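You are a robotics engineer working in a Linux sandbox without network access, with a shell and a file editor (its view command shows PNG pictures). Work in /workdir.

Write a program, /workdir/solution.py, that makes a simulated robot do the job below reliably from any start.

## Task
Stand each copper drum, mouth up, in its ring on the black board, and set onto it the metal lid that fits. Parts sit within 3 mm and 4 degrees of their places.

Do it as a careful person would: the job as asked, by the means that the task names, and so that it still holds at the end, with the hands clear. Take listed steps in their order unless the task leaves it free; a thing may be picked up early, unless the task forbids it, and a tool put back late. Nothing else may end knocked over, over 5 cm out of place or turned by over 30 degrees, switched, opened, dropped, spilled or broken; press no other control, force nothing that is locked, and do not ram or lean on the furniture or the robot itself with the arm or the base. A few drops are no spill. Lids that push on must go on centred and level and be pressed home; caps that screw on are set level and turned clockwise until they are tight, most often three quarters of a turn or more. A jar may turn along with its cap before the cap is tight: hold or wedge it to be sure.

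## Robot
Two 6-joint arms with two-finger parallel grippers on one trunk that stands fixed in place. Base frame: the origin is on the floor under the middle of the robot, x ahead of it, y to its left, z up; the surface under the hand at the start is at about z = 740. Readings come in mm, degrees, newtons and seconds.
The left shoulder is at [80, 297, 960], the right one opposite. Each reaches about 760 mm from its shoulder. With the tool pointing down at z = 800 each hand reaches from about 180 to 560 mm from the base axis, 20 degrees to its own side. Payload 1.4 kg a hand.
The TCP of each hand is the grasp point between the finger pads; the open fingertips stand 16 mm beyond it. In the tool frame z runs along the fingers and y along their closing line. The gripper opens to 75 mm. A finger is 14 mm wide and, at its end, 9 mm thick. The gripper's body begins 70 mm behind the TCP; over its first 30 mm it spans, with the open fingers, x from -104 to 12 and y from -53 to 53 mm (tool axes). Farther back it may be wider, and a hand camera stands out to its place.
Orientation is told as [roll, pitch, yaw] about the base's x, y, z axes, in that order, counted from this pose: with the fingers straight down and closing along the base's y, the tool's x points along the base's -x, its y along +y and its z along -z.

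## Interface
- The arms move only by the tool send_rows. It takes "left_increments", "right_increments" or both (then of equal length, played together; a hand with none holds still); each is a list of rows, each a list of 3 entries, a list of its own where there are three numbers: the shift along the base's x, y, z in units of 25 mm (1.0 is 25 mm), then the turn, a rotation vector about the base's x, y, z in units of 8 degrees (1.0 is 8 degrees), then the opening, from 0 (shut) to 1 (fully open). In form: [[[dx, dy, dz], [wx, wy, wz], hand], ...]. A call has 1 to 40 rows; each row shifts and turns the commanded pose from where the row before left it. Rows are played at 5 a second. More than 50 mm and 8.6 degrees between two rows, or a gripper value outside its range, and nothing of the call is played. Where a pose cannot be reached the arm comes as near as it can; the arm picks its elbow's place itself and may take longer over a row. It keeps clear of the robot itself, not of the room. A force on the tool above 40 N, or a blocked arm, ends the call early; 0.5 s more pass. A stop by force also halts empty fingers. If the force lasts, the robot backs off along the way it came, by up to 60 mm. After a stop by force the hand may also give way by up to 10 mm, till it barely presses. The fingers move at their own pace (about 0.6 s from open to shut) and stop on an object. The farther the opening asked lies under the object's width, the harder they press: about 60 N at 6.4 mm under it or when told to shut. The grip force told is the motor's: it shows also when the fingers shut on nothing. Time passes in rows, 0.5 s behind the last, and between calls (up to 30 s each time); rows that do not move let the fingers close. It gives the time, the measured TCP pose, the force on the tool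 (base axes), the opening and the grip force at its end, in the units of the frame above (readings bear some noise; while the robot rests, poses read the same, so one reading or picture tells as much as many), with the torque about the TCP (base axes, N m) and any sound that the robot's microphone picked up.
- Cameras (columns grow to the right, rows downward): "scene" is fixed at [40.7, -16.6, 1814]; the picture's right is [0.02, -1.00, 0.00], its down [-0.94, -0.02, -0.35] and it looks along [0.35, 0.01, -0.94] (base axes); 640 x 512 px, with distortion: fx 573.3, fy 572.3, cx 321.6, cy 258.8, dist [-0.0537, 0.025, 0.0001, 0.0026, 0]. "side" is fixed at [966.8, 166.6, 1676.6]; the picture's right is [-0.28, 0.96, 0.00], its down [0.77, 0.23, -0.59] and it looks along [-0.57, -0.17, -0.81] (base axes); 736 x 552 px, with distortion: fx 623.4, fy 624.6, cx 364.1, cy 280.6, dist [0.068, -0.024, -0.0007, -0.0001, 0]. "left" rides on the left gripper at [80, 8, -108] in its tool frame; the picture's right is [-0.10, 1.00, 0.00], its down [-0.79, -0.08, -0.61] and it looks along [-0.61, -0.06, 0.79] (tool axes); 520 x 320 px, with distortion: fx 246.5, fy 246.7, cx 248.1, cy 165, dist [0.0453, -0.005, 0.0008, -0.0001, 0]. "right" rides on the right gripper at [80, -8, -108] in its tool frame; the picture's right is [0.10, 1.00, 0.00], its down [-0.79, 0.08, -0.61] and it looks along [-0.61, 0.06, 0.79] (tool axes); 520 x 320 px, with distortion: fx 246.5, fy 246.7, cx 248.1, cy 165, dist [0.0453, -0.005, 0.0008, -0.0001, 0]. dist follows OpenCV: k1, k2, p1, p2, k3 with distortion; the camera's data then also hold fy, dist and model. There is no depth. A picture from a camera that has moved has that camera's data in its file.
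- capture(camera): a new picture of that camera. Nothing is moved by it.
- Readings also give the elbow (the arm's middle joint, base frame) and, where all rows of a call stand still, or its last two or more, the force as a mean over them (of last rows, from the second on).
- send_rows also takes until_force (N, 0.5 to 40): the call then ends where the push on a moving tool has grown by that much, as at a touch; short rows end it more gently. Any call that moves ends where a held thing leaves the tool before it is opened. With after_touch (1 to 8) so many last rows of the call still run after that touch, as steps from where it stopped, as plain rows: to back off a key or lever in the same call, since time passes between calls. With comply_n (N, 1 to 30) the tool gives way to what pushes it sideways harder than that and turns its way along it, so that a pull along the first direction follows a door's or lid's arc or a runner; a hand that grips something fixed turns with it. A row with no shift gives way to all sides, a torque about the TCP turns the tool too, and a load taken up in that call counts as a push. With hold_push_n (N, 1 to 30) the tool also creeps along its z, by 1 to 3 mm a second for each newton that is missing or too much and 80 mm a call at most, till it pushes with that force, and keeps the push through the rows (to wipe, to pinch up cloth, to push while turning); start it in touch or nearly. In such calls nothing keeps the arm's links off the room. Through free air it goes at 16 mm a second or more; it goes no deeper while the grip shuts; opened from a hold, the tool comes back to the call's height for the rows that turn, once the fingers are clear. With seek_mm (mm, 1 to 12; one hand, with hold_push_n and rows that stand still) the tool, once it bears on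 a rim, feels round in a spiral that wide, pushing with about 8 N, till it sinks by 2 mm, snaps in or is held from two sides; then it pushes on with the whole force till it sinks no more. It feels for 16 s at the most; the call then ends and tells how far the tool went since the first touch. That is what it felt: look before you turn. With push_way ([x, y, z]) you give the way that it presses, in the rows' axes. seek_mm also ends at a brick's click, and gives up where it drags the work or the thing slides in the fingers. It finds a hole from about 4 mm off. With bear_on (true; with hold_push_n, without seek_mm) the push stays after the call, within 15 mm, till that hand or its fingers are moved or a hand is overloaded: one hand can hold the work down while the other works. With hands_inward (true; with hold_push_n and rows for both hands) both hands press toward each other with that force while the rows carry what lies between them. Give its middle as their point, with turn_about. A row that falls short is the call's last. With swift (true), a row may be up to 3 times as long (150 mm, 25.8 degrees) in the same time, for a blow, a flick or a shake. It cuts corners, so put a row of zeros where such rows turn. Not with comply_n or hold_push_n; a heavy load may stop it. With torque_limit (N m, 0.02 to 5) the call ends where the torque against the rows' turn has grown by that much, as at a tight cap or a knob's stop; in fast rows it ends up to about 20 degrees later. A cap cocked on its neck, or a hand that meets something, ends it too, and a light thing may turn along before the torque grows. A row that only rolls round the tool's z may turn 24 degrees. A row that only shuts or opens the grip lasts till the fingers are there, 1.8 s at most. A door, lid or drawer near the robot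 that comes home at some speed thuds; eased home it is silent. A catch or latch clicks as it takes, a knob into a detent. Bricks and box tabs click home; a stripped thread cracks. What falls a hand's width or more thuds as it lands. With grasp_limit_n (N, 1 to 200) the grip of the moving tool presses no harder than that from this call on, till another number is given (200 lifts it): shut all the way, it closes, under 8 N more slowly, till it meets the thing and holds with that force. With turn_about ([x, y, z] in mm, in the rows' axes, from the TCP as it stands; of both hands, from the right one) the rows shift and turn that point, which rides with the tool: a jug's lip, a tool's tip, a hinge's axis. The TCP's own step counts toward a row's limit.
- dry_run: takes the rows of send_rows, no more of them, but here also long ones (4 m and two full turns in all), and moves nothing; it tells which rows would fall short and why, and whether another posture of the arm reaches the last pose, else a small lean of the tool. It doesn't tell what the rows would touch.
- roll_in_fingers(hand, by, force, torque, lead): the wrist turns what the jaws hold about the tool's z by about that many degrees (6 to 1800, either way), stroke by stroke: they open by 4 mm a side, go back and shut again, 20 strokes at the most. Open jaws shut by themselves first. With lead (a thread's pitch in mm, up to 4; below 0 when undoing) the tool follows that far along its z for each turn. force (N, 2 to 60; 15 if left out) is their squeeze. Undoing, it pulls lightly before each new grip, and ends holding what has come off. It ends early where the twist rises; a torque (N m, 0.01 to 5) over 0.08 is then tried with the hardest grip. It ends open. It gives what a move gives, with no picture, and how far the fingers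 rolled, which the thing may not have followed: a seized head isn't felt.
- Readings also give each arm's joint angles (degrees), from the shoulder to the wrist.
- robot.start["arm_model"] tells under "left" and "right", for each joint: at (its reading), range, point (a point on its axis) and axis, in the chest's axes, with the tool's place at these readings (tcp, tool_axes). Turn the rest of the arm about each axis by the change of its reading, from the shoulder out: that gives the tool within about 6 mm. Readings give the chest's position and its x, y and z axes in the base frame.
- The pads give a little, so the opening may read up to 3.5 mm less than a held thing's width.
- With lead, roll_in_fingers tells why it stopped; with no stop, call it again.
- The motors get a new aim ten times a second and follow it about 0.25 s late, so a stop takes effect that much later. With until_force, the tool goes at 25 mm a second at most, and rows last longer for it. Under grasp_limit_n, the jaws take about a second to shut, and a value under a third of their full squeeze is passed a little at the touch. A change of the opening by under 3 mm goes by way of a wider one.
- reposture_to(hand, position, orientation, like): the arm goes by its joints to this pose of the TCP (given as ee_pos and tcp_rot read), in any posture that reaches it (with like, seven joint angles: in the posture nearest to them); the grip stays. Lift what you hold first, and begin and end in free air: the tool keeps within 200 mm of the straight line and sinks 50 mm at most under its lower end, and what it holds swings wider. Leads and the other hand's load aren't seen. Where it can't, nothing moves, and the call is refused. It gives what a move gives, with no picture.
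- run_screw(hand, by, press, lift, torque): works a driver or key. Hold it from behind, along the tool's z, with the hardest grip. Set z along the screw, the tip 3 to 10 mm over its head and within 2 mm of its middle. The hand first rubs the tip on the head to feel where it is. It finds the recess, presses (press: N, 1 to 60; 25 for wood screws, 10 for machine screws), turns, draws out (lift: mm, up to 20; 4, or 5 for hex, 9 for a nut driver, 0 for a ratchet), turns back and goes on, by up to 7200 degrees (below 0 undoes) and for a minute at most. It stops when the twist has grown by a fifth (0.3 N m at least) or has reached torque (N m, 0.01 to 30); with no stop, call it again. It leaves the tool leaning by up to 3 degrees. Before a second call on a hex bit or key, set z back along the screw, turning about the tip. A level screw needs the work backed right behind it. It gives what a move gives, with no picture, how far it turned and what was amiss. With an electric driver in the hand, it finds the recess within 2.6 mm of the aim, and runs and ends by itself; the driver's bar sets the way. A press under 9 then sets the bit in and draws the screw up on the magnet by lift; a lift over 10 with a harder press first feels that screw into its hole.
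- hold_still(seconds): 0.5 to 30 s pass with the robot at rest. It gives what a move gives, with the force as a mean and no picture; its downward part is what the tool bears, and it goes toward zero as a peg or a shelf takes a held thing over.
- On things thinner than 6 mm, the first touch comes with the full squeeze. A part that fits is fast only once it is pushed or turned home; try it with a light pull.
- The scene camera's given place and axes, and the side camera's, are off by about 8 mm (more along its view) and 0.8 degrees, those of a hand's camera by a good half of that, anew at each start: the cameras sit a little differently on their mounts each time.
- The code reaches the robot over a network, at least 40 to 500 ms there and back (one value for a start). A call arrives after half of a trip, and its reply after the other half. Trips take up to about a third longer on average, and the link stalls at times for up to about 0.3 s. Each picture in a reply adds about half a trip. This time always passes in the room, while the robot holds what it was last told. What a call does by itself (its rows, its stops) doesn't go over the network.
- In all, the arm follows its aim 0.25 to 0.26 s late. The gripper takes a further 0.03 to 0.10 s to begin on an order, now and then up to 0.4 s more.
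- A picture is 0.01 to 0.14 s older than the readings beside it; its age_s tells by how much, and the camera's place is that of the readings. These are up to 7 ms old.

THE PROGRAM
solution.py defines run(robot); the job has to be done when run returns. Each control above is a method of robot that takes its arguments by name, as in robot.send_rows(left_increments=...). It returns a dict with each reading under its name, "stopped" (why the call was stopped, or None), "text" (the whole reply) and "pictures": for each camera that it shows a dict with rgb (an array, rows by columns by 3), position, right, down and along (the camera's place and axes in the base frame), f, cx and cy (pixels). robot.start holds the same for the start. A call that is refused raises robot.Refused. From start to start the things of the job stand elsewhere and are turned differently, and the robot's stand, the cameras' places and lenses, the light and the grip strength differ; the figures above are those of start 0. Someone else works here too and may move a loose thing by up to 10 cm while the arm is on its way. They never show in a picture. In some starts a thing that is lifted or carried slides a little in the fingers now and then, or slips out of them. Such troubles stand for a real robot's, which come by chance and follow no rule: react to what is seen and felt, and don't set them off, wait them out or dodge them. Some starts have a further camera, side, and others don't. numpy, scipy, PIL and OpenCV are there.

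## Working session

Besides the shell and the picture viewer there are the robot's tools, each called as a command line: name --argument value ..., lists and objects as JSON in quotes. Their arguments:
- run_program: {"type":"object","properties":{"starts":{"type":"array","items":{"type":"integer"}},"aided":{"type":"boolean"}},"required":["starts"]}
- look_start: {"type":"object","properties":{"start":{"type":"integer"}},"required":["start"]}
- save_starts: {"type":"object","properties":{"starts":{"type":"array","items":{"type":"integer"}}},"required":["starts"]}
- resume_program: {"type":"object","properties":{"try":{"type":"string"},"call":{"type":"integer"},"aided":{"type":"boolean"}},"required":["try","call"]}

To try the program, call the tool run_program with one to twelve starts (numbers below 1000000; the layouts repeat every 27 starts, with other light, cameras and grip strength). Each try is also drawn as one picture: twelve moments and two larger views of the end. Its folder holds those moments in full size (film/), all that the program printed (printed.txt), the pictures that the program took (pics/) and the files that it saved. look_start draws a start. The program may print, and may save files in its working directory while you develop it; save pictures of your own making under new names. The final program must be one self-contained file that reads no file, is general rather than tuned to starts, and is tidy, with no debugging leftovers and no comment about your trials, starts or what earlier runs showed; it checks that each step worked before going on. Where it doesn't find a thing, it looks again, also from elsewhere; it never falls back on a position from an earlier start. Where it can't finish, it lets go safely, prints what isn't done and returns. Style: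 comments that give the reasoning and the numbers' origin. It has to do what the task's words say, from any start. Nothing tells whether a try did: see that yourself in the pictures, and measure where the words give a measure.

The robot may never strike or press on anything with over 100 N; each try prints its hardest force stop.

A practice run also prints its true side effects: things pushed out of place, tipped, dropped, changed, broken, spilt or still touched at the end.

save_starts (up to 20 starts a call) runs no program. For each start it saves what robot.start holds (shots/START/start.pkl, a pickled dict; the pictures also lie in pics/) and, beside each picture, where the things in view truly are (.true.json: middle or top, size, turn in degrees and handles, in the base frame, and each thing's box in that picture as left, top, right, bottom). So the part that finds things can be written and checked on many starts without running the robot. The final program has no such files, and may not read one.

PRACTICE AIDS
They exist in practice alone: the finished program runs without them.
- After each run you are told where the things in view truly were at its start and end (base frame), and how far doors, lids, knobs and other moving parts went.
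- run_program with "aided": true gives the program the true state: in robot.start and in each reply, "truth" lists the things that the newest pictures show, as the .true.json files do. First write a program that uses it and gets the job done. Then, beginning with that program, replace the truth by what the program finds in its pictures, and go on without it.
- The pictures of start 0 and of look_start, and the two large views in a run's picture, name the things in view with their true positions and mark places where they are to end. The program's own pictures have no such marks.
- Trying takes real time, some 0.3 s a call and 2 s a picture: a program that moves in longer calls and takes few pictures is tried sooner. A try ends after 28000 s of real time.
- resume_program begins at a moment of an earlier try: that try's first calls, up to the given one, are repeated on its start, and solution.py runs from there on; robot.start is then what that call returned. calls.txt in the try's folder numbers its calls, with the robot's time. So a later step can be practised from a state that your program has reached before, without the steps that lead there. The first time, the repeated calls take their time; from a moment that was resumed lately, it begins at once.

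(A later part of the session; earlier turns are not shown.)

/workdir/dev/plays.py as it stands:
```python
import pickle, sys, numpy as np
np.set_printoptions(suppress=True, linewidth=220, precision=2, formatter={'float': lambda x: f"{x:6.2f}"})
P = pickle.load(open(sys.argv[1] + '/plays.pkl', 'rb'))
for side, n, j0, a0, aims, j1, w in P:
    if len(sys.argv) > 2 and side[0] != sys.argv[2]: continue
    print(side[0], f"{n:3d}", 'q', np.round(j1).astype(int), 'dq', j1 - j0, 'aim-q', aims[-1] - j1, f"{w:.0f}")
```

run_program --starts '[5,0]'

```text
start 5: the program ran to its end; ended at 747 s after 407 calls; force stops 1, the hardest at 40 N; side effects: none; picture: runs/008_start5/film.png
truly, at the start (base frame, mm): small sample drum middle [372.0, 143.0, 766.0], turned 157.0 degrees; small sample lid middle [494.0, -319.0, 764.0], turned -92.0 degrees; medium sample drum middle [581.0, 8.0, 770.0], turned -33.0 degrees; medium sample lid middle [408.0, -648.0, 764.0], turned 7.0 degrees; large sample drum middle [512.0, -169.0, 774.0], turned -93.0 degrees; large sample lid middle [547.0, -519.0, 764.0], turned -90.0 degrees
truly, at the end (base frame, mm): small sample drum middle [335.0, -106.0, 774.0], turned 179.0 degrees; small sample lid middle [335.0, -107.0, 817.0], turned -84.0 degrees; medium sample drum middle [336.0, -231.0, 778.0], turned -35.0 degrees; medium sample lid middle [342.0, -229.0, 831.0], turned -41.0 degrees; large sample drum middle [338.0, -371.0, 782.0], turned -90.0 degrees; large sample lid middle [547.0, -519.0, 764.0], turned -90.0 degrees
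2 -0. ]
[393 p127]   confirm medium lid 0.47 [ 3.2  2.7  1.4  0.2 -1.   0. ]
[393 p127]   confirm large lid 0.94 [ 0.  -0.   1.3 -0.3 -0.2 -0. ]
[393 p127]   confirm large drum 0.89 [ 0.6 -0.9 -4.6  0.4 -0.1  0. ]
[393 p127]   found medium drum 0.69 [ 358.1 -235.1  739.6]
[393 p127]   found medium lid 0.74 [ 382.2 -290.2  739.8]
[393 p127] PLAN medium drum right [ 358.1 -235.1  740. ] [-8.5 51.5 56. ] lean 0 -30.0 -40.0 7.2 None
[394 p127]       mv r [ 376.4 -186.2  905. ] len 436.48 err [ 3.   2.  -2.5  0.1 -0.3  0.2] F [-2.9, -2.3, 0.1]
[395 p127]       mv r [ 376.4 -186.2  856. ] len 46.65 err [-3.9 -1.2 16.5 -0.  -0.2 -0.3] F [3.1, 1.2, 14.6]
[396 p128]   see medium drum 0.3 0.4 121 [-12.6  -4.    1.2  -0.7  -0.1  -0. ]
Taking stock again: the medium drum is no longer where it was.
[397 p128]       mv r [ 372.2 -187.9  905. ] len 32.42 err [-0.9 -1.7 -0.9 -0.1  0.3 -0. ] F [-0.4, -0.1, -2.0]
[398 p128]       mv r [ 137.2 -537.8 1000. ] len 430.38 err [-4.7 -0.4 -3.5 -0.   0.5  0.2] F [1.3, 0.9, -3.5]
[400 p130]   confirm small lid 0.92 [-0.8 -0.7  3.8 -0.2 -0.2 -0. ]
[400 p130]   confirm medium lid 0.42 [ 4.1  2.6  1.9 -0.  -1.2  0. ]
[400 p130]   confirm large lid 0.94 [ 0.   0.1  1.4 -0.2 -0.2 -0. ]
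[400 p130]   confirm large drum 0.9 [ 0.6 -0.9 -4.5  0.4 -0.1  0. ]
[400 p130]   found medium drum 0.67 [ 358.1 -235.5  738.7]
[400 p130]   found medium lid 0.73 [ 382.3 -290.2  739.8]
[400 p130] PLAN medium drum right [ 358.1 -235.5  740. ] [-8.5 51.5 56. ] lean 0 -30.0 -40.0 7.2 None
[401 p130]       mv r [ 376.5 -186.7  905. ] len 437.54 err [ 3.7  2.2 -2.1  0.1 -0.3 -0.3] F [-2.3, -1.2, 0.6]
[402 p130]       mv r [ 376.5 -186.7  856. ] len 47.11 err [-2.5 -0.6 16.5 -0.1  0.  -0.2] F [4.0, 0.5, 15.4]
[403 p131]   see medium drum 0.27 0.38 121 [-12.9  -4.   -0.9  -0.6  -0.3  -0. ]
Taking stock again: the medium drum is no longer where it was.
[404 p131]       mv r [ 373.1 -187.5  905. ] len 32.43 err [-2.2 -0.8 -0.6 -0.2  0.3  0.2] F [-0.3, 0.1, -2.5]
[405 p131]       mv r [ 137.2 -537.8 1000. ] len 431.16 err [-0.4 -3.1  0.4 -0.1  0.5  0.4] F [0.9, -1.0, -1.3]
[407 p133]   confirm small lid 0.92 [-0.8 -0.8  4.1 -0.3 -0.2 -0. ]
[407 p133]   confirm medium lid 0.42 [ 4.6  2.5  2.2 -0.3 -1.4  0. ]
[407 p133]   confirm large lid 0.94 [ 0.  -0.   1.3 -0.2 -0.2 -0. ]
[407 p133]   confirm large drum 0.9 [ 0.6 -0.9 -4.5  0.4 -0.1  0. ]
[407 p133]   found medium lid 0.68 [ 357.4 -239.3  742.1]
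Not in place: medium drum, medium lid, large lid.
cpu 120.285323776

start 0: the program ran to its end; ended at 461 s after 260 calls; force stops 0; side effects: none; picture: runs/008_start0/film.png
truly, at the start (base frame, mm): small sample drum middle [364.0, 347.0, 766.0], turned -102.0 degrees; small sample lid middle [494.0, -105.0, 764.0], turned -90.0 degrees; medium sample drum middle [527.0, 267.0, 770.0], turned 7.0 degrees; medium sample lid middle [439.0, -393.0, 764.0], turned 138.0 degrees; large sample drum middle [505.0, 37.0, 774.0], turned -90.0 degrees; large sample lid middle [569.0, -285.0, 764.0], turned -172.0 degrees
truly, at the end (base frame, mm): small sample drum middle [338.0, 105.0, 774.0], turned -124.0 degrees; small sample lid middle [338.0, 106.0, 817.0], turned -100.0 degrees; medium sample drum middle [337.0, -19.0, 778.0], turned -5.0 degrees; medium sample lid middle [338.0, -20.0, 825.0], turned 158.0 degrees; large sample drum middle [337.0, -158.0, 782.0], turned -39.0 degrees; large sample lid middle [337.0, -157.0, 833.0], turned -82.0 degrees
     mv r [ 560.4 -291.3  881.3] len 70.25 err [ 1.9 -1.2  4.2 -0.2 -0.4 -0.1] F [11.2, -0.4, 0.2]
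[241 p 82]       mv r [ 335.4 -160.6  884.3] len 262.45 err [ 1.  -0.6  3.2  0.2 -0.8 -0.2] F [5.6, 2.7, -1.7]
[242 p 83]   held 0.76 0.88 111 30.7 [ 0.   0.1  0.1  0.1 -0.6  0. ] tcp in part [-0.1 -0.6 40.2]
[242 p 83]   board 0.79 259 [-4.3  0.1 -2.8  0.3  0.   0.1]
[242 p 83]   OFFSET [ 5.4  0.1 39.7] 1.3 
[243 p 83]       mv r [ 331.9 -161.2  858.8] len 29.02 err [ 1.3 -0.   1.6 -0.2 -0.4  0.1] F [0.7, -0.2, 1.3]
[244 p 83]       mv r [ 331.9 -161.2  858.8] len 2.01 err [ 0.6 -0.  -0.6 -0.2 -0.2  0.1] F [0.8, 0.0, 0.4]
[245 p 84]   held 0.76 0.9 111 30.7 [-0.  -0.   0.   0.3  0.4  0. ] tcp in part [-0.3 -0.3 40.2]
[245 p 84]   board 0.77 236 [-4.4  0.4 -2.4  0.2 -0.1  0. ]
[245 p 84]   OFFSET [ 1.4 -0.5  9.9] 0.4 
[246 p 84]       mv r [ 330.9 -160.4  859.4] len 2.04 err [ 0.7 -0.2  1.6  0.2 -0.5  0.1] F [3.0, 0.2, -2.8]
[247 p 84]       mv r [ 330.9 -160.4  859.4] len 1.74 err [-0.6  0.5 -0.9 -0.1 -0.1  0. ] F [-2.4, -1.9, -0.7]
[248 p 84]       mv r [ 330.9 -160.4  859.4] len 1.2 err [-0.8  0.4 -1.3  0.2  0.1 -0.1] F [-2.7, -1.2, -1.7]
[249 p 84]       mv r [ 330.9 -160.4  859.4] len 1.56 err [-0.1  0.1 -1.1 -0.1  0.   0.1] F [-4.2, -2.7, -1.6]
[250 p 85]   held 0.79 0.93 111 30.7 [ 0.   0.   0.  -0.1 -0.2  0. ] tcp in part [-0.2 -0.4 40.2]
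[250 p 85]   board 0.76 240 [-4.3 -1.1 -2.6 -0.  -0.   0. ]
[250 p 85]   OFFSET [-0.1  1.   9.9] 0.3 
[251 p 85]       mv r [ 331.4 -161.6  845.6] len 12.94 err [ 1.   1.3  3.9 -0.1 -0.1 -0.2] F [1.3, 1.3, 3.6]
[252 p 86]   held 0.84 0.95 111 30.7 [ 0.  -0.  -0.   0.   0.1  0. ] tcp in part [-0.3 -0.3 40.2]
[252 p 86]   board 0.78 218 [-3.1 -0.8 -2.7  0.1 -0.1 -0.1]
[252 p 86]   OFFSET [0.5 1.1 1.2] 0.2 lowered
[255 p 86]       mv r [ 332.4 -159.7  889.8] len 40.0 err [-1.7 -1.1 -1.9 -0.2  0.5  0.1] F [1.3, 0.9, -1.6]
[256 p 87]   board 0.84 296 [-3.9 -1.1 -2.4  0.1 -0.1 -0.1]
[256 p 87]   INSPECT large lid 0.91 [0.5 1.1 1.2] 0.5
[257 p 87]       mv r [ 330.7 -160.9  905. ] len 17.0 err [-0.5 -0.3 -0.4  0.1 -0.   0. ] F [-1.4, -0.7, -2.4]
[258 p 87]       mv r [ 137.3 -537.7 1000. ] len 433.73 err [ 3.7 -0.2  0.7 -0.5 -0.1  0. ] F [1.1, -1.5, -0.3]
[260 p 89]   confirm small lid 0.94 [-1.  -0.7  2.1  0.1 -0.2 -0. ]
[260 p 89]   confirm medium lid 0.94 [-1.4 -0.7  2.2 -0.   0.  -0. ]
[260 p 89]   confirm large lid 0.94 [-0.6 -0.2 -0.6 -0.4  0.3  0. ]
All drums stand in their rings with their lids on.
cpu 54.822963852
```

View /workdir/runs/008_start0/film.png

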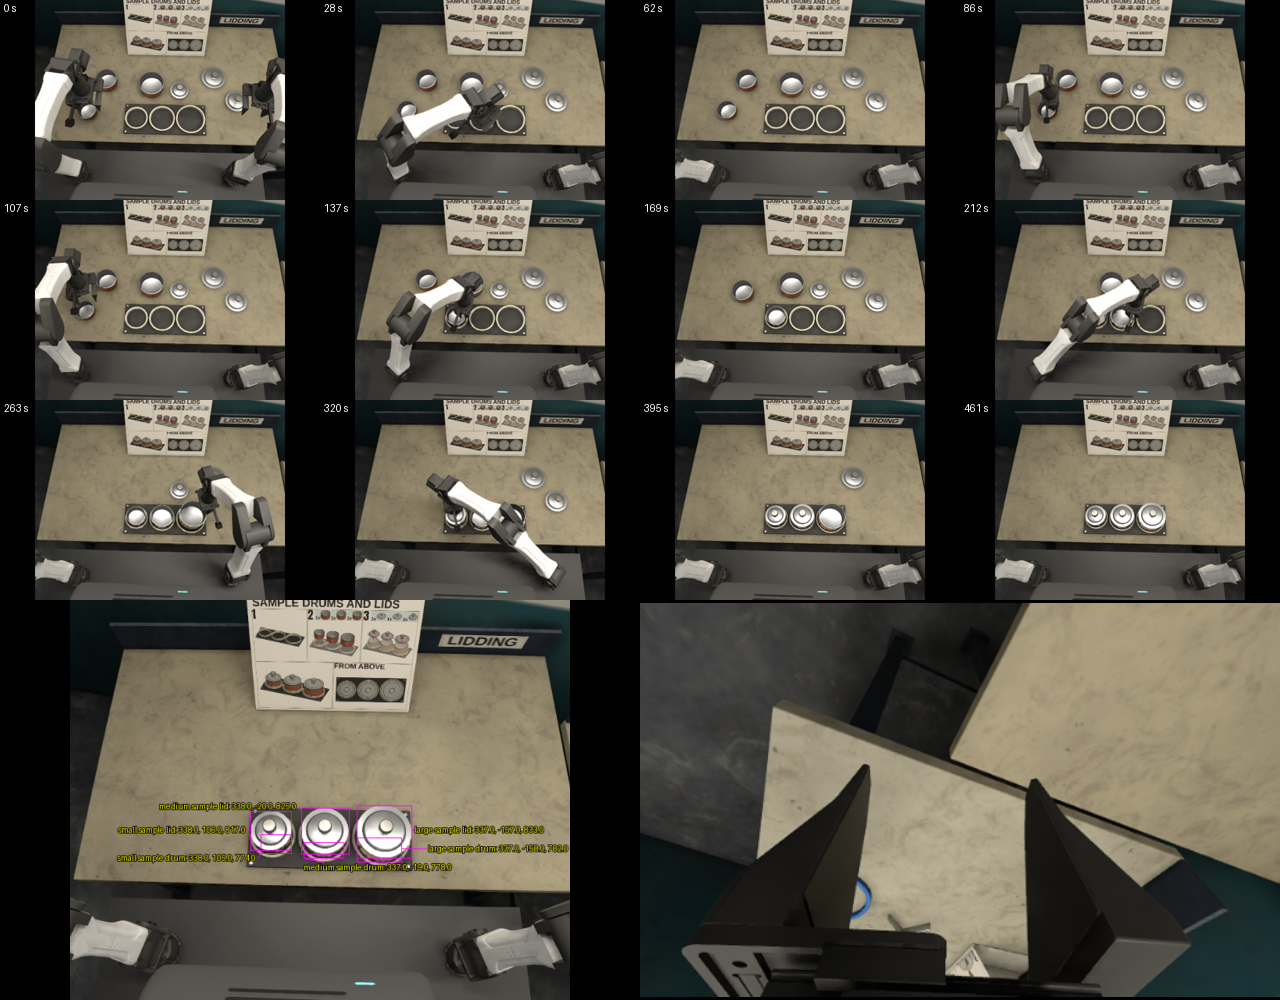

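```bash
cd /workdir && grep -E "OFFSET|PLAN|Taking|INSPECT|STOPPED|EXTRA|shut" runs/008_start5/printed.txt | cut -c1-150 | head -90; echo; grep -E "OFFSET|PLAN|Taking|INSPECT|STOPPED|EXTRA|shut" runs/008_start0/printed.txt | cut -c1-150
```

```text
[ 30 p 14] PLAN small drum left [378.8 139.3 740. ] [-8.5 44.5 48. ] lean 0 -30.0 -10.0 0.4 None
[ 46 p 18]   shut 4.9
[ 51 p 20]   OFFSET [ 3.   1.5 49.1] 1.2 
[ 55 p 21]   OFFSET [-0.2 -1.5 25.1] 0.6 
[ 57 p 22]   OFFSET [-0.8 -0.6  0.5] 0.7 lowered
[ 61 p 23]   INSPECT small drum 0.9 [-0.9  0.3 -1.3] 0.3
[ 65 p 25] PLAN medium drum left [587.2   5.9 740. ] [-3.  51.5 56. ] lean 25 10.0 -40.0 19.3 [440.  20. 740.]
Taking stock again: the medium drum is no longer where it was.
[ 72 p 28] PLAN medium drum left [655.3  49.2 740. ] [  0.3 -51.5  56. ] lean 40 -40.0 -40.0 40.1 [440.  20. 740.]
[ 83 p 32]   shut 4.0
[100 p 37] PLAN medium drum right [440.  20. 740.] [ -8.5 -51.5  56. ] lean 0 10.0 10.0 0.3 None
[112 p 40]   shut 4.3
[118 p 42]   OFFSET [-0.2 -3.2 47.8] 0.4 
[120 p 43]   OFFSET [-0.5 -3.3 25.4] 0.5 
[123 p 44]   OFFSET [-0.1 -0.  26.4] 0.1 
[125 p 45]   OFFSET [-0.7  0.6  0. ] 0.4 lowered
[129 p 46]   INSPECT medium drum 0.7 [-0.1  1.  -0.9] 0.2
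[133 p 48] PLAN large drum right [ 519.5 -170.9  740. ] [ -8.5 -59.5  64. ] lean 0 -10.0 -10.0 0.1 None
[141 p 51]   shut 4.7
[147 p 53]   OFFSET [ 1.5 -2.  47.7] 0.9 
[149 p 54]   OFFSET [ 0.7 -1.7 25.8] 0.2 
[151 p 55]   OFFSET [ 0.4 -1.7  0.2] 1.0 lowered
[155 p 56]   INSPECT large drum 0.6 [ 1.4 -1.5  0.5] 0.8
[159 p 58] PLAN small lid right [ 502.  -321.5  740. ] [ 0.  0. 41.] lean 0 0.0 10.0 0.1 None
[167 p 61]   shut 31.0
[173 p 63]   OFFSET [-0.  -1.  29.4] 1.1 
[175 p 64]   OFFSET [-1.8  1.8  4.4] 10.1 
[179 p 65]   OFFSET [-1.6 -0.5 18.1] 8.9 
[184 p 66]   OFFSET [-1.1 -0.2 10.4] 0.9 
[186 p 67]   OFFSET [-0.6  0.4 -1.1] 0.2 lowered
[190 p 68]   INSPECT small lid 0.89 [-0.9 -0.1 -1.6] 0.4
[194 p 70] PLAN medium lid right [ 417.9 -650.4  740. ] [ 0.  0. 41.] lean 0 -120.0 10.0 1.4 None
[206 p 73]   shut 30.8
[210 p 74] STOPPED stopped in row 1 (right hand): the held thing left the tool; the commanded pose is now the measured one
Taking stock again: the right arm was stopped: stopped in row 1 (right hand): the held thing left the tool; the commanded pose is now the measured one
[217 p 76] PLAN medium lid right [ 425.7 -661.1  740. ] [ 0.  0. 41.] lean 0 50.0 10.0 1.9 None
[241 p 81]   shut 30.9
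[247 p 83]   OFFSET [ 5.6  3.5 27.9] 1.7 
[252 p 84]   OFFSET [8.5 0.3 7.8] 1.3 
[257 p 85]   OFFSET [ 7.3 -0.1  7.2] 3.0 
[262 p 86]   OFFSET [8.5 1.5 7. ] 1.6 
[267 p 87]   OFFSET [8.8 2.2 9.8] 1.9 
[272 p 88]   OFFSET [9.1 2.3 9.8] 2.2 
[277 p 89]   OFFSET [3.7 1.1 7.6] 0.6 
[282 p 90]   OFFSET [6.3 1.  7.8] 1.2 
[287 p 91]   OFFSET [8.8 2.1 9.6] 1.5 
[292 p 92]   OFFSET [6.1 2.3 6.9] 1.6 
[297 p 93]   OFFSET [7.8 1.5 8.1] 2.8 
[302 p 94]   OFFSET [7.3 1.  9. ] 1.7 
[307 p 95]   OFFSET [8.5 1.5 8.3] 1.2 
[312 p 96]   OFFSET [ 5.4 -0.1  6.8] 0.6 
Taking stock again: the medium lid does not go home.
[323 p 98] PLAN medium drum right [ 359.7 -235.1  740. ] [-8.5 51.5 56. ] lean 0 -30.0 -40.0 7.2 None
Taking stock again: the medium drum is no longer where it was.
[330 p101] PLAN medium drum right [ 359.1 -235.1  740. ] [-8.5 51.5 56. ] lean 0 -30.0 -40.0 7.2 None
Taking stock again: the medium drum is no longer where it was.
[337 p104] PLAN medium drum right [ 358.8 -235.4  740. ] [-8.5 51.5 56. ] lean 0 -30.0 -40.0 7.2 None
Taking stock again: the medium drum is no longer where it was.
[344 p107] PLAN medium drum right [ 358.4 -235.1  740. ] [-8.5 51.5 56. ] lean 0 -30.0 -40.0 7.2 None
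Taking stock again: the medium drum is no longer where it was.
[351 p110] PLAN medium drum right [ 358.4 -235.1  740. ] [-8.5 51.5 56. ] lean 0 -30.0 -40.0 7.2 None
Taking stock again: the medium drum is no longer where it was.
[358 p113] PLAN medium drum right [ 358.6 -235.3  740. ] [-8.5 51.5 56. ] lean 0 -30.0 -40.0 7.2 None
[360 p113] STOPPED stopped in row 3 (right hand): the force on the tool passed its limit at 40 N (the readings are from after the stop); the commanded
Taking stock again: the right arm was stopped: stopped in row 3 (right hand): the force on the tool passed its limit at 40 N (the readings are from af
[365 p115] PLAN medium drum right [ 358.6 -235.3  740. ] [-8.5 51.5 56. ] lean 0 -30.0 -40.0 7.2 None
Taking stock again: the medium drum is no longer where it was.
[372 p118] PLAN medium drum right [ 358.3 -235.3  740. ] [-8.5 51.5 56. ] lean 0 -30.0 -40.0 7.2 None
Taking stock again: the medium drum is no longer where it was.
[379 p121] PLAN medium drum right [ 358.1 -235.1  740. ] [-8.5 51.5 56. ] lean 0 -30.0 -40.0 7.2 None
Taking stock again: the medium drum is no longer where it was.
[386 p124] PLAN medium drum right [ 358.  -235.1  740. ] [-8.5 51.5 56. ] lean 0 -30.0 -40.0 7.2 None
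Taking stock again: the medium drum is no longer where it was.
[393 p127] PLAN medium drum right [ 358.1 -235.1  740. ] [-8.5 51.5 56. ] lean 0 -30.0 -40.0 7.2 None
Taking stock again: the medium drum is no longer where it was.
[400 p130] PLAN medium drum right [ 358.1 -235.5  740. ] [-8.5 51.5 56. ] lean 0 -30.0 -40.0 7.2 None
Taking stock again: the medium drum is no longer where it was.

[ 30 p 14] PLAN small drum left [367.2 344.5 740. ] [ -8.5 -44.5  48. ] lean 0 10.0 -10.0 0.1 None
[ 40 p 17]   shut 4.9
[ 41 p 17] STOPPED stopped in row 6 (left hand): the held thing left the tool; the commanded pose is now the measured one
Taking stock again: the left arm was stopped: stopped in row 6 (left hand): the held thing left the tool; the commanded pose is now the measured one.
[ 49 p 19] PLAN small drum left [366.6 354.5 740. ] [ -8.5 -44.5  48. ] lean 0 10.0 -10.0 0.1 None
[ 58 p 22]   shut 4.8
[ 63 p 24]   OFFSET [ 1.9 -0.8 48.5] 0.4 
[ 66 p 25]   OFFSET [ 0.5  0.2 24.5] 0.3 
[ 68 p 26]   OFFSET [ 1.7 -0.9  0.2] 0.2 lowered
[ 72 p 27]   INSPECT small drum 0.9 [ 1.9 -1.1 -0.8] 0.3
[ 76 p 29] PLAN medium drum left [527.7 262.1 740. ] [ -8.5 -51.5  56. ] lean 0 -10.0 -10.0 0.3 None
Taking stock again: the medium drum is no longer where it was.
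[ 87 p 33] PLAN medium drum left [466.6 275.  740. ] [ -8.5 -51.5  56. ] lean 0 0.0 -10.0 0.3 None
[ 99 p 37]   shut 4.4
[105 p 39]   OFFSET [ 2.4 -0.9 46.5] 0.6 
[107 p 40]   OFFSET [-0.1 -0.1 23.9] 0.2 
[109 p 41]   OFFSET [-0.3 -0.3  1.2] 0.2 lowered
[113 p 42]   INSPECT medium drum 0.9 [ 0.8 -0.5 -0.3] 0.4
[117 p 44] PLAN large drum right [504.2  32.8 740. ] [ -8.5 -59.5  64. ] lean 0 -40.0 10.0 1.4 None
[131 p 47]   shut 4.3
[137 p 49]   OFFSET [ 3.6 -2.5 44.2] 0.5 
[142 p 50]   OFFSET [ 3.  -1.2 25.3] 0.6 
[144 p 51]   OFFSET [ 1.6 -1.3 25.7] 0.5 
[146 p 52]   OFFSET [ 0.4 -2.2  1.3] 0.4 lowered
[150 p 53]   INSPECT large drum 0.78 [ 0.4 -0.3 -1. ] 0.3
[154 p 55] PLAN small lid right [ 492.8 -109.1  740. ] [ 0.  0. 41.] lean 8 20.0 10.0 2.0 None
[165 p 58]   shut 30.6
[171 p 60]   OFFSET [-5.9 -3.6 23.2] 2.0 
[173 p 61]   OFFSET [-0.6 -0.2 10.7] 1.1 
[175 p 62]   OFFSET [-0.8  2.1 -0.9] 0.8 lowered
[179 p 63]   INSPECT small lid 0.89 [-0.8  1.9 -1.4] 0.2
[183 p 65] PLAN medium lid right [ 435.2 -395.7  740. ] [ 0.  0. 41.] lean 0 -10.0 10.0 0.3 None
[191 p 68]   shut 31.0
[197 p 70]   OFFSET [ 1.1 -0.7 32.5] 0.7 
[202 p 71]   OFFSET [-0.5  0.2 12. ] 0.2 
[204 p 72]   OFFSET [-2.7 -1.4  5.3] 1.7 lowered
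[209 p 73]   OFFSET [ 0.9 -0.  10.1] 0.4 
[211 p 74]   OFFSET [ 0.2 -0.3  0.1] 0.4 lowered
[215 p 75]   INSPECT medium lid 0.92 [ 0.6 -0.1 -0.8] 0.4
[219 p 77] PLAN large lid right [ 566.8 -289.6  740. ] [ 0.  0. 41.] lean 0 -80.0 10.0 1.6 None
[237 p 81]   shut 30.7
[242 p 83]   OFFSET [ 5.4  0.1 39.7] 1.3 
[245 p 84]   OFFSET [ 1.4 -0.5  9.9] 0.4 
[250 p 85]   OFFSET [-0.1  1.   9.9] 0.3 
[252 p 86]   OFFSET [0.5 1.1 1.2] 0.2 lowered
[256 p 87]   INSPECT large lid 0.91 [0.5 1.1 1.2] 0.5
```

```bash
cd /workdir && awk '/^\[(16[0-9]|17[0-9]|2[0-5][0-9]|26[0-2]) /' runs/008_start5/printed.txt | grep -v confirm | cut -c1-140
```

```text
[160 p 58]       mv r [ 502.  -321.5  905. ] len 435.49 err [-2.1  1.9  3.8  1.  -0.   0.3] F [-8.8, -0.5, -1.7]
[161 p 58]       mv r [ 502.  -321.5  841. ] len 67.86 err [-1.8  1.3  2.   0.3  0.4  0.1] F [0.3, -0.8, 1.8]
[162 p 59]   see small lid 0.73 0.9 140 [ 1.4 -0.7  2.3 -0.3 -0.4 -0. ]
[162 p 59]   miss [  2.7   1.3 -59.9]
[163 p 59]       mv r [ 503.  -321.8  811.3] len 32.05 err [-1.8  0.1  0.6 -0.1  0.4 -0.3] F [-0.3, -0.3, 2.1]
[164 p 60]   see small lid 0.76 0.91 126 [ 0.2 -0.1  0.2 -0.1 -0.1  0. ]
[164 p 60]   miss [  1.8  -0.1 -28.5]
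[165 p 60]       mv r [ 503.3 -322.   783.5] len 28.54 err [-0.8 -0.1 -0.9 -0.1  0.3 -0.2] F [0.6, 0.6, 2.3]
[166 p 61]   see small lid 0.65 0.84 97 [ 0.1  0.1  0.  -0.   0.1 -0. ]
[166 p 61]   miss [ 1.2 -0.4  0.7]
[167 p 61]   shut 31.0
[168 p 61]       mv r [ 502.4 -321.9  811.3] len 30.0 err [ 1.4 -0.1 -1.8  0.1 -0.1  0. ] F [-1.9, -0.1, -3.4]
[169 p 62]   held 0.61 0.82 103 31.0 [-0.1  0.1 -0.2 -0.1  0.   0. ] tcp in part [-1.  -0.2 39. ]
[170 p 62]       mv r [ 503.9 -322.   872. ] len 62.4 err [ 0.3  0.2 -1.9 -0.   0.1 -0. ] F [-1.3, 0.0, -3.5]
[171 p 62]       mv r [ 342.9 -109.3  872. ] len 266.75 err [ 0.3  1.6  0.5  0.6 -0.1  0. ] F [5.0, 2.1, -0.1]
[172 p 62]       mv r [ 342.9 -109.3  867. ] len 5.7 err [ 0.5  0.2 -1.2 -0.1  0.   0.1] F [0.3, -0.6, 1.0]
[173 p 63]   held 0.59 0.81 103 30.9 [ 0.1 -0.3 -0.1 -0.2  0.6 -0. ] tcp in part [-1.5  0.  39.1]
[173 p 63]   board 0.97 147 [-0.   1.   1.7  0.3 -0.3 -0.4]
[173 p 63]   OFFSET [-0.  -1.  29.4] 1.1 
[174 p 63]       mv r [ 342.7 -108.9  847.5] len 18.44 err [-0.2  0.7 -0.1 -0.   0.2  0.1] F [0.1, -0.7, 1.6]
[175 p 64]   held 0.66 0.75 106 30.9 [-1.3  1.9 -6.9  5.9  8.1 -0.2] tcp in part [-6.1  3.7 45.5]
[175 p 64]   board 0.89 149 [ 0.7  2.1  0.9  0.7 -0.4 -0.2]
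[175 p 64]   OFFSET [-1.8  1.8  4.4] 10.1 
[176 p 64]       mv r [ 337.6 -105.7  853.9] len 8.27 err [ 1.1  0.5 -1.   0.1  0.2  0. ] F [4.8, 2.0, -0.9]
[177 p 64]       mv r [ 337.6 -105.7  853.9] len 1.56 err [-0.6 -0.  -1.  -0.   0.2  0. ] F [3.4, 1.4, -0.7]
[178 p 64]       mv r [ 337.6 -105.7  853.9] len 1.17 err [-0.6  0.3 -0.2  0.1  0.2  0. ] F [2.1, 1.4, -1.5]
[179 p 65]   held 0.62 0.83 103 30.9 [ 0.1 -1.3  7.2 -5.8 -7.4 -0. ] tcp in part [-1.7  0.2 39. ]
[179 p 65]   board 0.97 143 [ 1.1  0.9  2.   0.3 -0.4 -0.5]
[179 p 65]   OFFSET [-1.6 -0.5 18.1] 8.9 
[200 p 71]       mv r [ 415.7 -650.8  813.9] len 9.16 err [-3.3  2.9 -5.7  0.6  0.4 -0.1] F [-4.8, 6.3, -1.1]
[201 p 71]       mv r [ 415.7 -650.8  813.9] len 7.19 err [-3.   4.2 -4.8  0.8  0.6  0.1] F [-6.6, 6.6, 0.2]
[202 p 72]   see medium lid 0.78 0.92 120 [-1.5 -1.1  0.1  0.   0.1 -0. ]
[202 p 72]   miss [  3.7  -5.3 -23.1]
[203 p 72]       mv r [ 414.  -652.2  786. ] len 23.97 err [-3.2  3.2 -7.2  0.8  0.9  0. ] F [-3.6, 3.2, 1.5]
[204 p 72]       mv r [ 414.  -652.2  786. ] len 8.48 err [ 1.4 -0.4 -1.  -0.5 -0.4  0.1] F [1.7, -1.0, -2.2]
[205 p 73]   see medium lid 0.6 0.82 108 [ 0.3 -1.2  0.8 -0.  -0.1  0. ]
[205 p 73]   miss [ 0.9 -0.9  1.7]
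[206 p 73]   shut 30.8
[207 p 73]       mv r [ 415.5 -653.1  815.3] len 30.0 err [-3.2  2.3 -1.9  0.4  0.2 -0.1] F [-1.1, 0.6, -2.9]
[208 p 74]   held 0.72 0.89 110 30.8 [ 0.9 -0.6  0.  -0.3  0.3  0. ] tcp in part [-0.6 -0.2 39.5]
[209 p 74]       mv r [ 411.5 -650.   880.5] len 66.7 err [-2.7  1.7 -1.   0.4  0.6 -0.1] F [-1.1, 1.5, -3.3]
[210 p 74] STOPPED stopped in row 1 (right hand): the held thing left the tool; the commanded pose is now the measured one
[214 p 74]       mv r [ 407.9 -645.7  920.1] len 40.0 err [ -0.1  -0.  -14.6   0.3   0.1  -0.2] F [5.3, -6.2, 1.4]
[215 p 74]       mv r [ 137.2 -537.8 1000. ] len 306.36 err [  0.1   1.3 -14.2   0.8  -0.2  -0. ] F [2.1, -3.6, 1.3]
[217 p 76]   found medium lid 0.94 [ 425.7 -661.1  741.6]
[217 p 76] PLAN medium lid right [ 425.7 -661.1  740. ] [ 0.  0. 41.] lean 0 50.0 10.0 1.9 None
[218 p 76]       mv r [ 425.7 -661.1  905. ] len 324.44 err [ -2.5   2.5 -17.8   1.1   1.1  -0.5] F [-6.6, 4.6, -1.1]
[219 p 76]       mv r [ 425.7 -661.1  841. ] len 46.32 err [ -4.    3.3 -13.3   0.6   1.   -0.1] F [-7.9, 6.1, -0.2]
[220 p 77]   see medium lid 0.81 0.94 135 [ 0.  -1.5  4.6 -0.3 -0.4 -0. ]
[220 p 77]   miss [ -2.1   5.2 -42. ]
[221 p 77]       mv r [ 425.3 -662.2  813.6] len 15.08 err [ 1.  -0.3 -4.1 -0.2 -0.2  0.2] F [-1.1, 2.1, 0.9]
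[222 p 77]       mv r [ 425.3 -662.2  813.6] len 4.25 err [ -1.    2.6 -15.6   0.6   0.6  -0.5] F [-3.3, 2.2, 0.3]
[223 p 77]       mv r [ 425.3 -662.2  813.6] len 15.89 err [ -1.6   2.6 -15.3   0.8   0.7  -0. ] F [0.2, 0.7, -0.8]
[224 p 77]       mv r [ 425.3 -662.2  813.6] len 15.57 err [  0.    1.1 -11.4   0.5   0.5   0.1] F [6.6, -6.6, -1.4]
[225 p 78]   see medium lid 0.71 0.89 120 [-0.8 -1.2  0.6 -0.3 -0.1 -0. ]
[225 p 78]   miss [ -2.5   0.6 -15.8]
[226 p 78]       mv r [ 424.6 -663.4  786.2] len 15.99 err [ 3.1 -1.1 -1.1 -0.3 -0.7  0.1] F [2.5, -3.3, 0.6]
[227 p 78]       mv r [ 424.6 -663.4  786.2] len 3.45 err [ 2.8 -1.1 -2.1 -0.4 -0.6  0.1] F [3.4, -2.7, 0.8]
[228 p 78]       mv r [ 424.6 -663.4  786.2] len 3.67 err [ 2.6 -1.1 -3.  -0.4 -0.6  0.1] F [4.8, -4.2, 0.4]
[229 p 78]       mv r [ 424.6 -663.4  786.2] len 4.13 err [ 2.3 -1.6 -3.1 -0.4 -0.6 -0. ] F [5.1, -3.1, -0.2]
[230 p 79]   see medium lid 0.7 0.88 111 [-1.  -0.5  0.2 -0.1  0.  -0. ]
[230 p 79]   miss [-1.4 -3.2  3. ]
[231 p 79]       mv r [ 423.6 -663.8  786.4] len 4.61 err [-1.   1.3 -6.1  0.3  0.1  0. ] F [4.2, -4.0, -0.3]
[232 p 79]       mv r [ 423.6 -663.8  786.4] len 6.34 err [-0.1 -0.6 -4.6 -0.1  0.  -0. ] F [-5.6, 5.4, -1.6]
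[233 p 79]       mv r [ 423.6 -663.8  786.4] len 4.6 err [ 0.9 -1.1 -3.8 -0.1 -0.3  0. ] F [7.4, -6.1, -1.8]
[234 p 79]       mv r [ 423.6 -663.8  786.4] len 4.08 err [ 0.7  0.2 -4.2 -0.  -0.1  0.1] F [-4.1, 2.8, -0.8]
[235 p 80]   see medium lid 0.67 0.86 107 [ 1.8  1.6  0.1  0.  -0.   0. ]
[235 p 80]   miss [ 0.9 -0.3  3.7]
[236 p 80]       mv r [ 425.4 -662.2  786.5] len 3.83 err [ 0.5 -0.4 -3.3 -0.2 -0.2 -0.2] F [1.2, -2.5, -1.9]
[237 p 80]       mv r [ 425.4 -662.2  786.5] len 3.36 err [ 1.5  0.3 -3.  -0.2 -0.2 -0.1] F [0.3, 0.3, -2.0]
[238 p 80]       mv r [ 425.4 -662.2  786.5] len 3.37 err [ 0.7 -0.8 -2.8 -0.2 -0.3 -0. ] F [-1.0, 0.9, -2.3]
[239 p 80]       mv r [ 425.4 -662.2  786.5] len 2.97 err [ 0.7 -1.  -2.7 -0.2 -0.3 -0.1] F [-1.5, 1.0, -1.6]
[240 p 81]   see medium lid 0.64 0.85 111 [-0.4 -0.8  0.  -0.1  0.  -0. ]
[240 p 81]   miss [-0.7 -1.3  2.5]
[241 p 81]   shut 30.9
[242 p 81]       mv r [ 426.2 -663.7  814.4] len 30.0 err [-1.1  1.3 -7.4  0.2 -0.1 -0.1] F [-0.5, 0.7, -3.8]
[243 p 82]   held 0.71 0.89 114 30.9 [ 0.8 -1.1 -0.2  0.1 -0.5  0. ] tcp in part [ 0.8 -0.2 39.1]
[244 p 82]       mv r [ 425.7 -662.4  880.1] len 72.81 err [ 1.1  1.5 -4.3 -0.  -0.3  0.2] F [10.8, -8.7, -0.1]
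[245 p 82]       mv r [ 346.  -233.   880.1] len 435.52 err [ 2.1  4.1 -9.8  0.5 -0.5  0.1] F [5.4, 0.7, -1.9]
[246 p 82]       mv r [ 346.  -233.   875.1] len 6.58 err [ 5.7  2.5 -5.4  0.5 -1.4 -0. ] F [3.2, 1.4, -1.3]
[247 p 83]   held 0.77 0.9 114 30.9 [ 0.  -0.   0.  -0.  -0.4  0. ] tcp in part [ 1.  -0.2 39.1]
[247 p 83]   board 0.86 271 [ 1.1 -1.  -0.3 -0.1 -0.  -0.1]
[247 p 83]   OFFSET [ 5.6  3.5 27.9] 1.7 
[248 p 83]       mv r [ 347.2 -233.7  852.7] len 17.79 err [ 3.4  1.7 -5.   0.1 -0.8 -0.1] F [-0.5, 1.8, 6.0]
[249 p 83]       mv r [ 347.2 -233.7  852.7] len 6.29 err [ 3.   1.6 -4.4  0.3 -0.8  0.2] F [1.2, 0.5, -1.2]
[250 p 83]       mv r [ 347.2 -233.7  852.7] len 5.58 err [ 3.3  1.2 -3.9  0.2 -1.   0.1] F [1.1, 0.7, -2.3]
[251 p 83]       mv r [ 347.2 -233.7  852.7] len 5.23 err [ 7.4  0.7 -3.7  0.2 -2.  -0.2] F [0.9, -0.2, -2.5]
[252 p 84]   held 0.63 0.84 108 30.9 [ 0.  -0.1  0.3  0.   0.8  0. ] tcp in part [ 0.5 -0.1 38.8]
[252 p 84]   board 0.86 286 [ 1.4 -1.1 -0.3 -0.   0.1 -0.1]
[252 p 84]   OFFSET [8.5 0.3 7.8] 1.3 
[253 p 84]       mv r [ 347.1 -233.9  852.5] len 8.3 err [ 5.3  0.8 -4.4  0.2 -1.5  0.1] F [4.6, 0.9, -1.1]
[254 p 84]       mv r [ 347.1 -233.9  852.5] len 6.9 err [ 4.8  0.7 -4.   0.2 -1.3  0.1] F [-2.1, -0.7, -2.7]
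[255 p 84]       mv r [ 347.1 -233.9  852.5] len 6.26 err [ 5.8  1.1 -4.1  0.3 -1.6  0. ] F [-0.2, 0.7, -2.8]
[256 p 84]       mv r [ 347.1 -233.9  852.5] len 7.14 err [ 5.8  0.9 -3.8  0.3 -1.6  0. ] F [2.4, 0.1, -2.5]
[257 p 85]   held 0.85 0.96 113 30.9 [ 0.2 -0.1 -0.1  0.6 -1.3  0.1] tcp in part [ 1.3  0.3 38.9]
[257 p 85]   board 0.85 280 [ 0.9  0.4 -0.3  0.1  0.1  0.1]
[257 p 85]   OFFSET [ 7.3 -0.1  7.2] 3.0 
[258 p 85]       mv r [ 347.4 -232.2  852.6] len 6.56 err [ 6.6  0.6 -4.4  0.1 -1.  -0. ] F [-4.9, -2.0, 3.3]
[259 p 85]       mv r [ 347.4 -232.2  852.6] len 7.98 err [ 3.3  0.5 -4.1  0.2 -1.2 -0. ] F [5.2, 0.0, -0.7]
[260 p 85]       mv r [ 347.4 -232.2  852.6] len 5.32 err [ 4.   1.  -3.5  0.3 -1.4 -0. ] F [-0.7, -0.2, -3.6]
[261 p 85]       mv r [ 347.4 -232.2  852.6] len 5.42 err [ 6.7  2.  -4.4  0.5 -1.9 -0. ] F [-5.1, -2.1, 2.5]
[262 p 86]   held 0.78 0.92 114 30.9 [ 0.1  0.1  0.1 -0.6  0.3 -0. ] tcp in part [ 1.  -0.1 38.8]
[262 p 86]   board 0.84 286 [ 0.5  0.8 -0.3  0.   0.1  0.2]
[262 p 86]   OFFSET [8.5 1.5 7. ] 1.6 
```

```bash
cd /workdir && sed -i 's/for side, n, j0, a0, aims, j1, w in P/for side, n, j0, a0, aims, j1, w, *rest in P/' dev/plays.py && python3 dev/plays.py runs/008_start5 r | awk '$2>=186 && $2<=222'; python3 - <<'E'
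import pickle
L=pickle.load(open('/workdir/runs/008_start5/log.pkl','rb'))
for i in (195,196,209,210,211,212):
    k,kw,o=L[i]; print(i,k,{a:(b if not isinstance(b,list) or len(b)<8 and k!='send_rows' else len(b)) for a,b in kw.items()}); print('\n'.join(l for l in o['text'].split('\n') if not l.startswith(('left','chest'))))
E
```

```text
r 187 q [ 31  30 100  51  88  22] dq [  0.09  -0.04  -0.03   0.11   0.08   0.02] aim-q [ -0.21  -0.16  -0.03  -0.25   0.09  -0.06] 31
r 188 q [ 31  30 100  51  88  22] dq [  0.08   0.02  -0.03  -0.05   0.13   0.08] aim-q [ -0.29  -0.18  -0.01  -0.20  -0.04  -0.14] 44
r 189 q [31 27 96 59 88 22] dq [  0.03  -3.57  -4.79   8.10  -0.11  -0.07] aim-q [ -0.32  -0.95  -0.45   0.17   0.07  -0.08] 44
r 191 q [31 25 91 65 88 22] dq [ -0.04  -1.77  -4.37   6.15   0.05  -0.05] aim-q [ -0.24  -0.83  -0.41  -0.10   0.07   0.01] 44
r 192 q [-72   5  96  82  89   0] dq [-103.26 -20.41   4.86  17.14   1.28 -21.26] aim-q [ -0.14  -0.31  -0.32   0.02  -0.18  -0.21] 75
r 195 q [-50  55  41  80  88  71] dq [ 22.68  50.70 -55.14  -1.84  -1.40  70.46] aim-q [  0.37   1.82  -2.33   0.65  -0.15   0.61] 75
r 196 q [-49  67  34  82  89  71] dq [  0.52  11.51  -7.39   2.03   0.54   0.48] aim-q [  0.11   0.93  -0.43  -0.17   0.37   0.49] 75
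r 198 q [-49  65  44  73  89  72] dq [  0.12  -0.48   8.60  -8.32   0.81   0.50] aim-q [  0.04   1.35  -1.87   1.05   0.42  -0.03] 56
r 199 q [-49  65  45  72  89  71] dq [ -0.20  -0.09   0.78  -0.37   0.02  -0.51] aim-q [ -0.15   1.68  -3.51   2.06   0.44  -0.19] 56
r 200 q [-49  65  44  73  89  71] dq [ -0.05   0.09  -0.79   1.01  -0.00   0.04] aim-q [ -0.10   1.88  -3.07   1.41   0.42  -0.24] 56
r 201 q [-49  66  43  74  89  71] dq [  0.13   0.27  -0.69   0.74   0.01  -0.08] aim-q [  0.11   1.85  -2.74   1.02   0.41  -0.14] 56
r 203 q [-50  68  46  70  90  71] dq [ -0.15   2.79   1.40  -3.91   0.40  -0.02] aim-q [ -0.21   1.09  -0.39  -0.42   0.20  -0.00] 56
r 204 q [-49  67  47  68  89  71] dq [  0.07  -1.19   0.85  -1.49  -0.20  -0.00] aim-q [ -0.27  -0.05  -2.54   1.01  -0.23  -0.00] 56
r 206 q [-50  67  47  68  89  71] dq [  0.09   0.59  -1.21   0.57   0.06   0.08] aim-q [ -0.23  -0.05  -2.47   1.03  -0.20   0.04] 31
r 207 q [-50  64  45  73  89  71] dq [ -0.12  -2.23  -2.04   4.72  -0.06  -0.03] aim-q [ -0.08   0.16  -3.66   1.78  -0.14   0.07] 31
r 209 q [-50  58  42  80  89  71] dq [ -0.13  -5.84  -3.84   7.37  -0.04  -0.03] aim-q [ -0.15  -0.14  -2.12   0.70  -0.53  -0.25] 0
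r 211 q [-50  58  42  80  89  71] dq [ -0.01  -0.01  -0.02  -0.02  -0.13  -0.21] aim-q [ 62.16 -39.68  64.65 -22.36  -1.56 -68.23] 0
r 212 q [-50  58  41  80  89  71] dq [  0.02   0.35  -0.67   0.64   0.00  -0.08] aim-q [ -0.04   0.48  -0.15  -0.23  -0.03   0.20] 0
r 213 q [-50  58  42  80  89  71] dq [  0.05  -0.24   0.37  -0.26   0.06   0.05] aim-q [ -0.09   0.72  -0.53   0.03  -0.10   0.15] 56
r 214 q [-50  60  33  88  89  71] dq [ -0.00   1.70  -9.02   7.67  -0.09   0.20] aim-q [ -0.09   3.52  -8.86   5.87  -0.01  -0.05] 56
r 215 q [-72   5  98  79  88   0] dq [-22.62 -54.26  65.59  -8.31  -0.86 -70.63] aim-q [ -0.02  -0.06  -3.33   3.60   0.09  -0.11] 75
r 218 q [-40  56  43  78  89 -89] dq [ 32.60  51.07 -54.94  -1.23   0.86 -88.97] aim-q [  0.12   1.03  -3.85   2.65   0.32  -0.66] 75
r 219 q [-40  65  39  78  89 -89] dq [ -0.14   9.00  -3.90   0.39  -0.30  -0.54] aim-q [ -0.10   1.82  -5.16   3.28  -0.23  -0.56] 75
r 221 q [-40  65  44  72  89 -90] dq [ -0.27  -0.45   4.94  -6.37  -0.22  -0.50] aim-q [ -0.13   0.12  -1.36   1.33  -0.10  -0.34] 56
r 222 q [-40  67  44  72  89 -89] dq [  0.10   1.41  -0.14  -0.09  -0.05   0.77] aim-q [ -0.21   0.33  -2.32   2.41  -0.06  -0.17] 56
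195 send_rows {'right_increments': 13}
time_s: 364.9
right_ee_pos: [410.7, -642.1, 904.3]
right_tcp_rot: [4.1, 0.6, -120.5]
right_wrist_force: [-6.8, 7.4, -1.7]
right_torque: [-0.03, 0.05, 0.02]
right_gripper_width: 75.1
right_grasp_force: 0.0
right_joint angles: [-49.8, 55.1, 0.0, 41.2, 79.9, 88.1, 70.7]
right_elbow: [214.0, -480.5, 1111.0]
right joints allow a turn about the tool's z of: [40.0, -20.0]
196 send_rows {'right_increments': 6}
time_s: 366.8
right_ee_pos: [414.1, -641.4, 840.8]
right_tcp_rot: [-1.9, 2.1, -120.6]
right_wrist_force: [-3.7, 5.3, -0.1]
right_torque: [0.01, 0.0, 0.04]
right_gripper_width: 75.1
right_grasp_force: 0.1
right_joint angles: [-49.3, 66.7, 0.0, 33.8, 82.0, 88.6, 71.3]
right_elbow: [230.4, -497.0, 1066.2]
right joints allow a turn about the tool's z of: [40.0, -10.0]
209 send_rows {'right_increments': 6}
time_s: 384.8
right_ee_pos: [404.8, -640.8, 877.5]
right_tcp_rot: [0.7, 0.5, -120.8]
right_wrist_force: [-1.1, 1.5, -3.3]
right_torque: [-0.1, 0.06, -0.03]
right_gripper_width: 0.1
right_grasp_force: 44.2
right_joint angles: [-49.8, 57.9, 0.0, 42.0, 79.6, 89.3, 71.0]
right_elbow: [219.0, -484.5, 1099.9]
right joints allow a turn about the tool's z of: [40.0, -20.0]
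210 send_rows {'right_increments': 32}
time_s: 385.7
right_ee_pos: [404.9, -640.7, 877.8]
right_tcp_rot: [0.8, 0.5, -120.6]
right_wrist_force: [-1.0, 1.1, -0.6]
right_torque: [0.0, -0.03, 0.0]
right_gripper_width: 0.1
right_grasp_force: 44.7
right_joint angles: [-49.8, 57.8, 0.0, 42.1, 79.5, 89.2, 70.7]
right_elbow: [217.1, -485.8, 1100.2]
right joints allow a turn about the tool's z of: [40.0, -20.0]
stopped in row 1 (right hand): the held thing left the tool; the commanded pose is now the measured one
211 reposture_to {'hand': 'right', 'position': [np.float64(404.90103210672805), np.float64(-640.7012708227381), np.float64(877.8005296152761)], 'orientation': [np.float64(0.7994336510367434), np.float64(0.4999541723746043), np.float64(-120.59999922694428)], 'like': [np.float64(-49.79755225232604), np.float64(57.75588610338345), np.float64(0.0), np.float64(42.168866981074004), np.float64(79.4815938243362), np.float64(89.27000879069513), np.float64(70.80008415033268)]}
time_s: 386.6
right_ee_pos: [405.0, -640.7, 877.8]
right_tcp_rot: [0.8, 0.6, -120.6]
right_wrist_force: [0.5, 0.5, -0.4]
right_torque: [-0.03, 0.01, 0.0]
right_gripper_width: 0.1
right_grasp_force: 44.1
right_joint angles: [-49.8, 57.8, 0.0, 42.1, 79.5, 89.2, 70.7]
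right_elbow: [217.1, -485.8, 1100.2]
212 send_rows {'right_increments': 2}
time_s: 387.7
right_ee_pos: [404.7, -640.1, 877.9]
right_tcp_rot: [0.5, 0.7, -120.5]
right_wrist_force: [-7.5, 8.1, -2.0]
right_torque: [-0.03, -0.02, 0.02]
right_gripper_width: 0.1
right_grasp_force: 44.4
right_joint angles: [-49.8, 58.2, 0.0, 41.3, 80.2, 89.2, 70.7]
right_elbow: [218.4, -483.6, 1101.1]
right joints allow a turn about the tool's z of: [40.0, -20.0]
```

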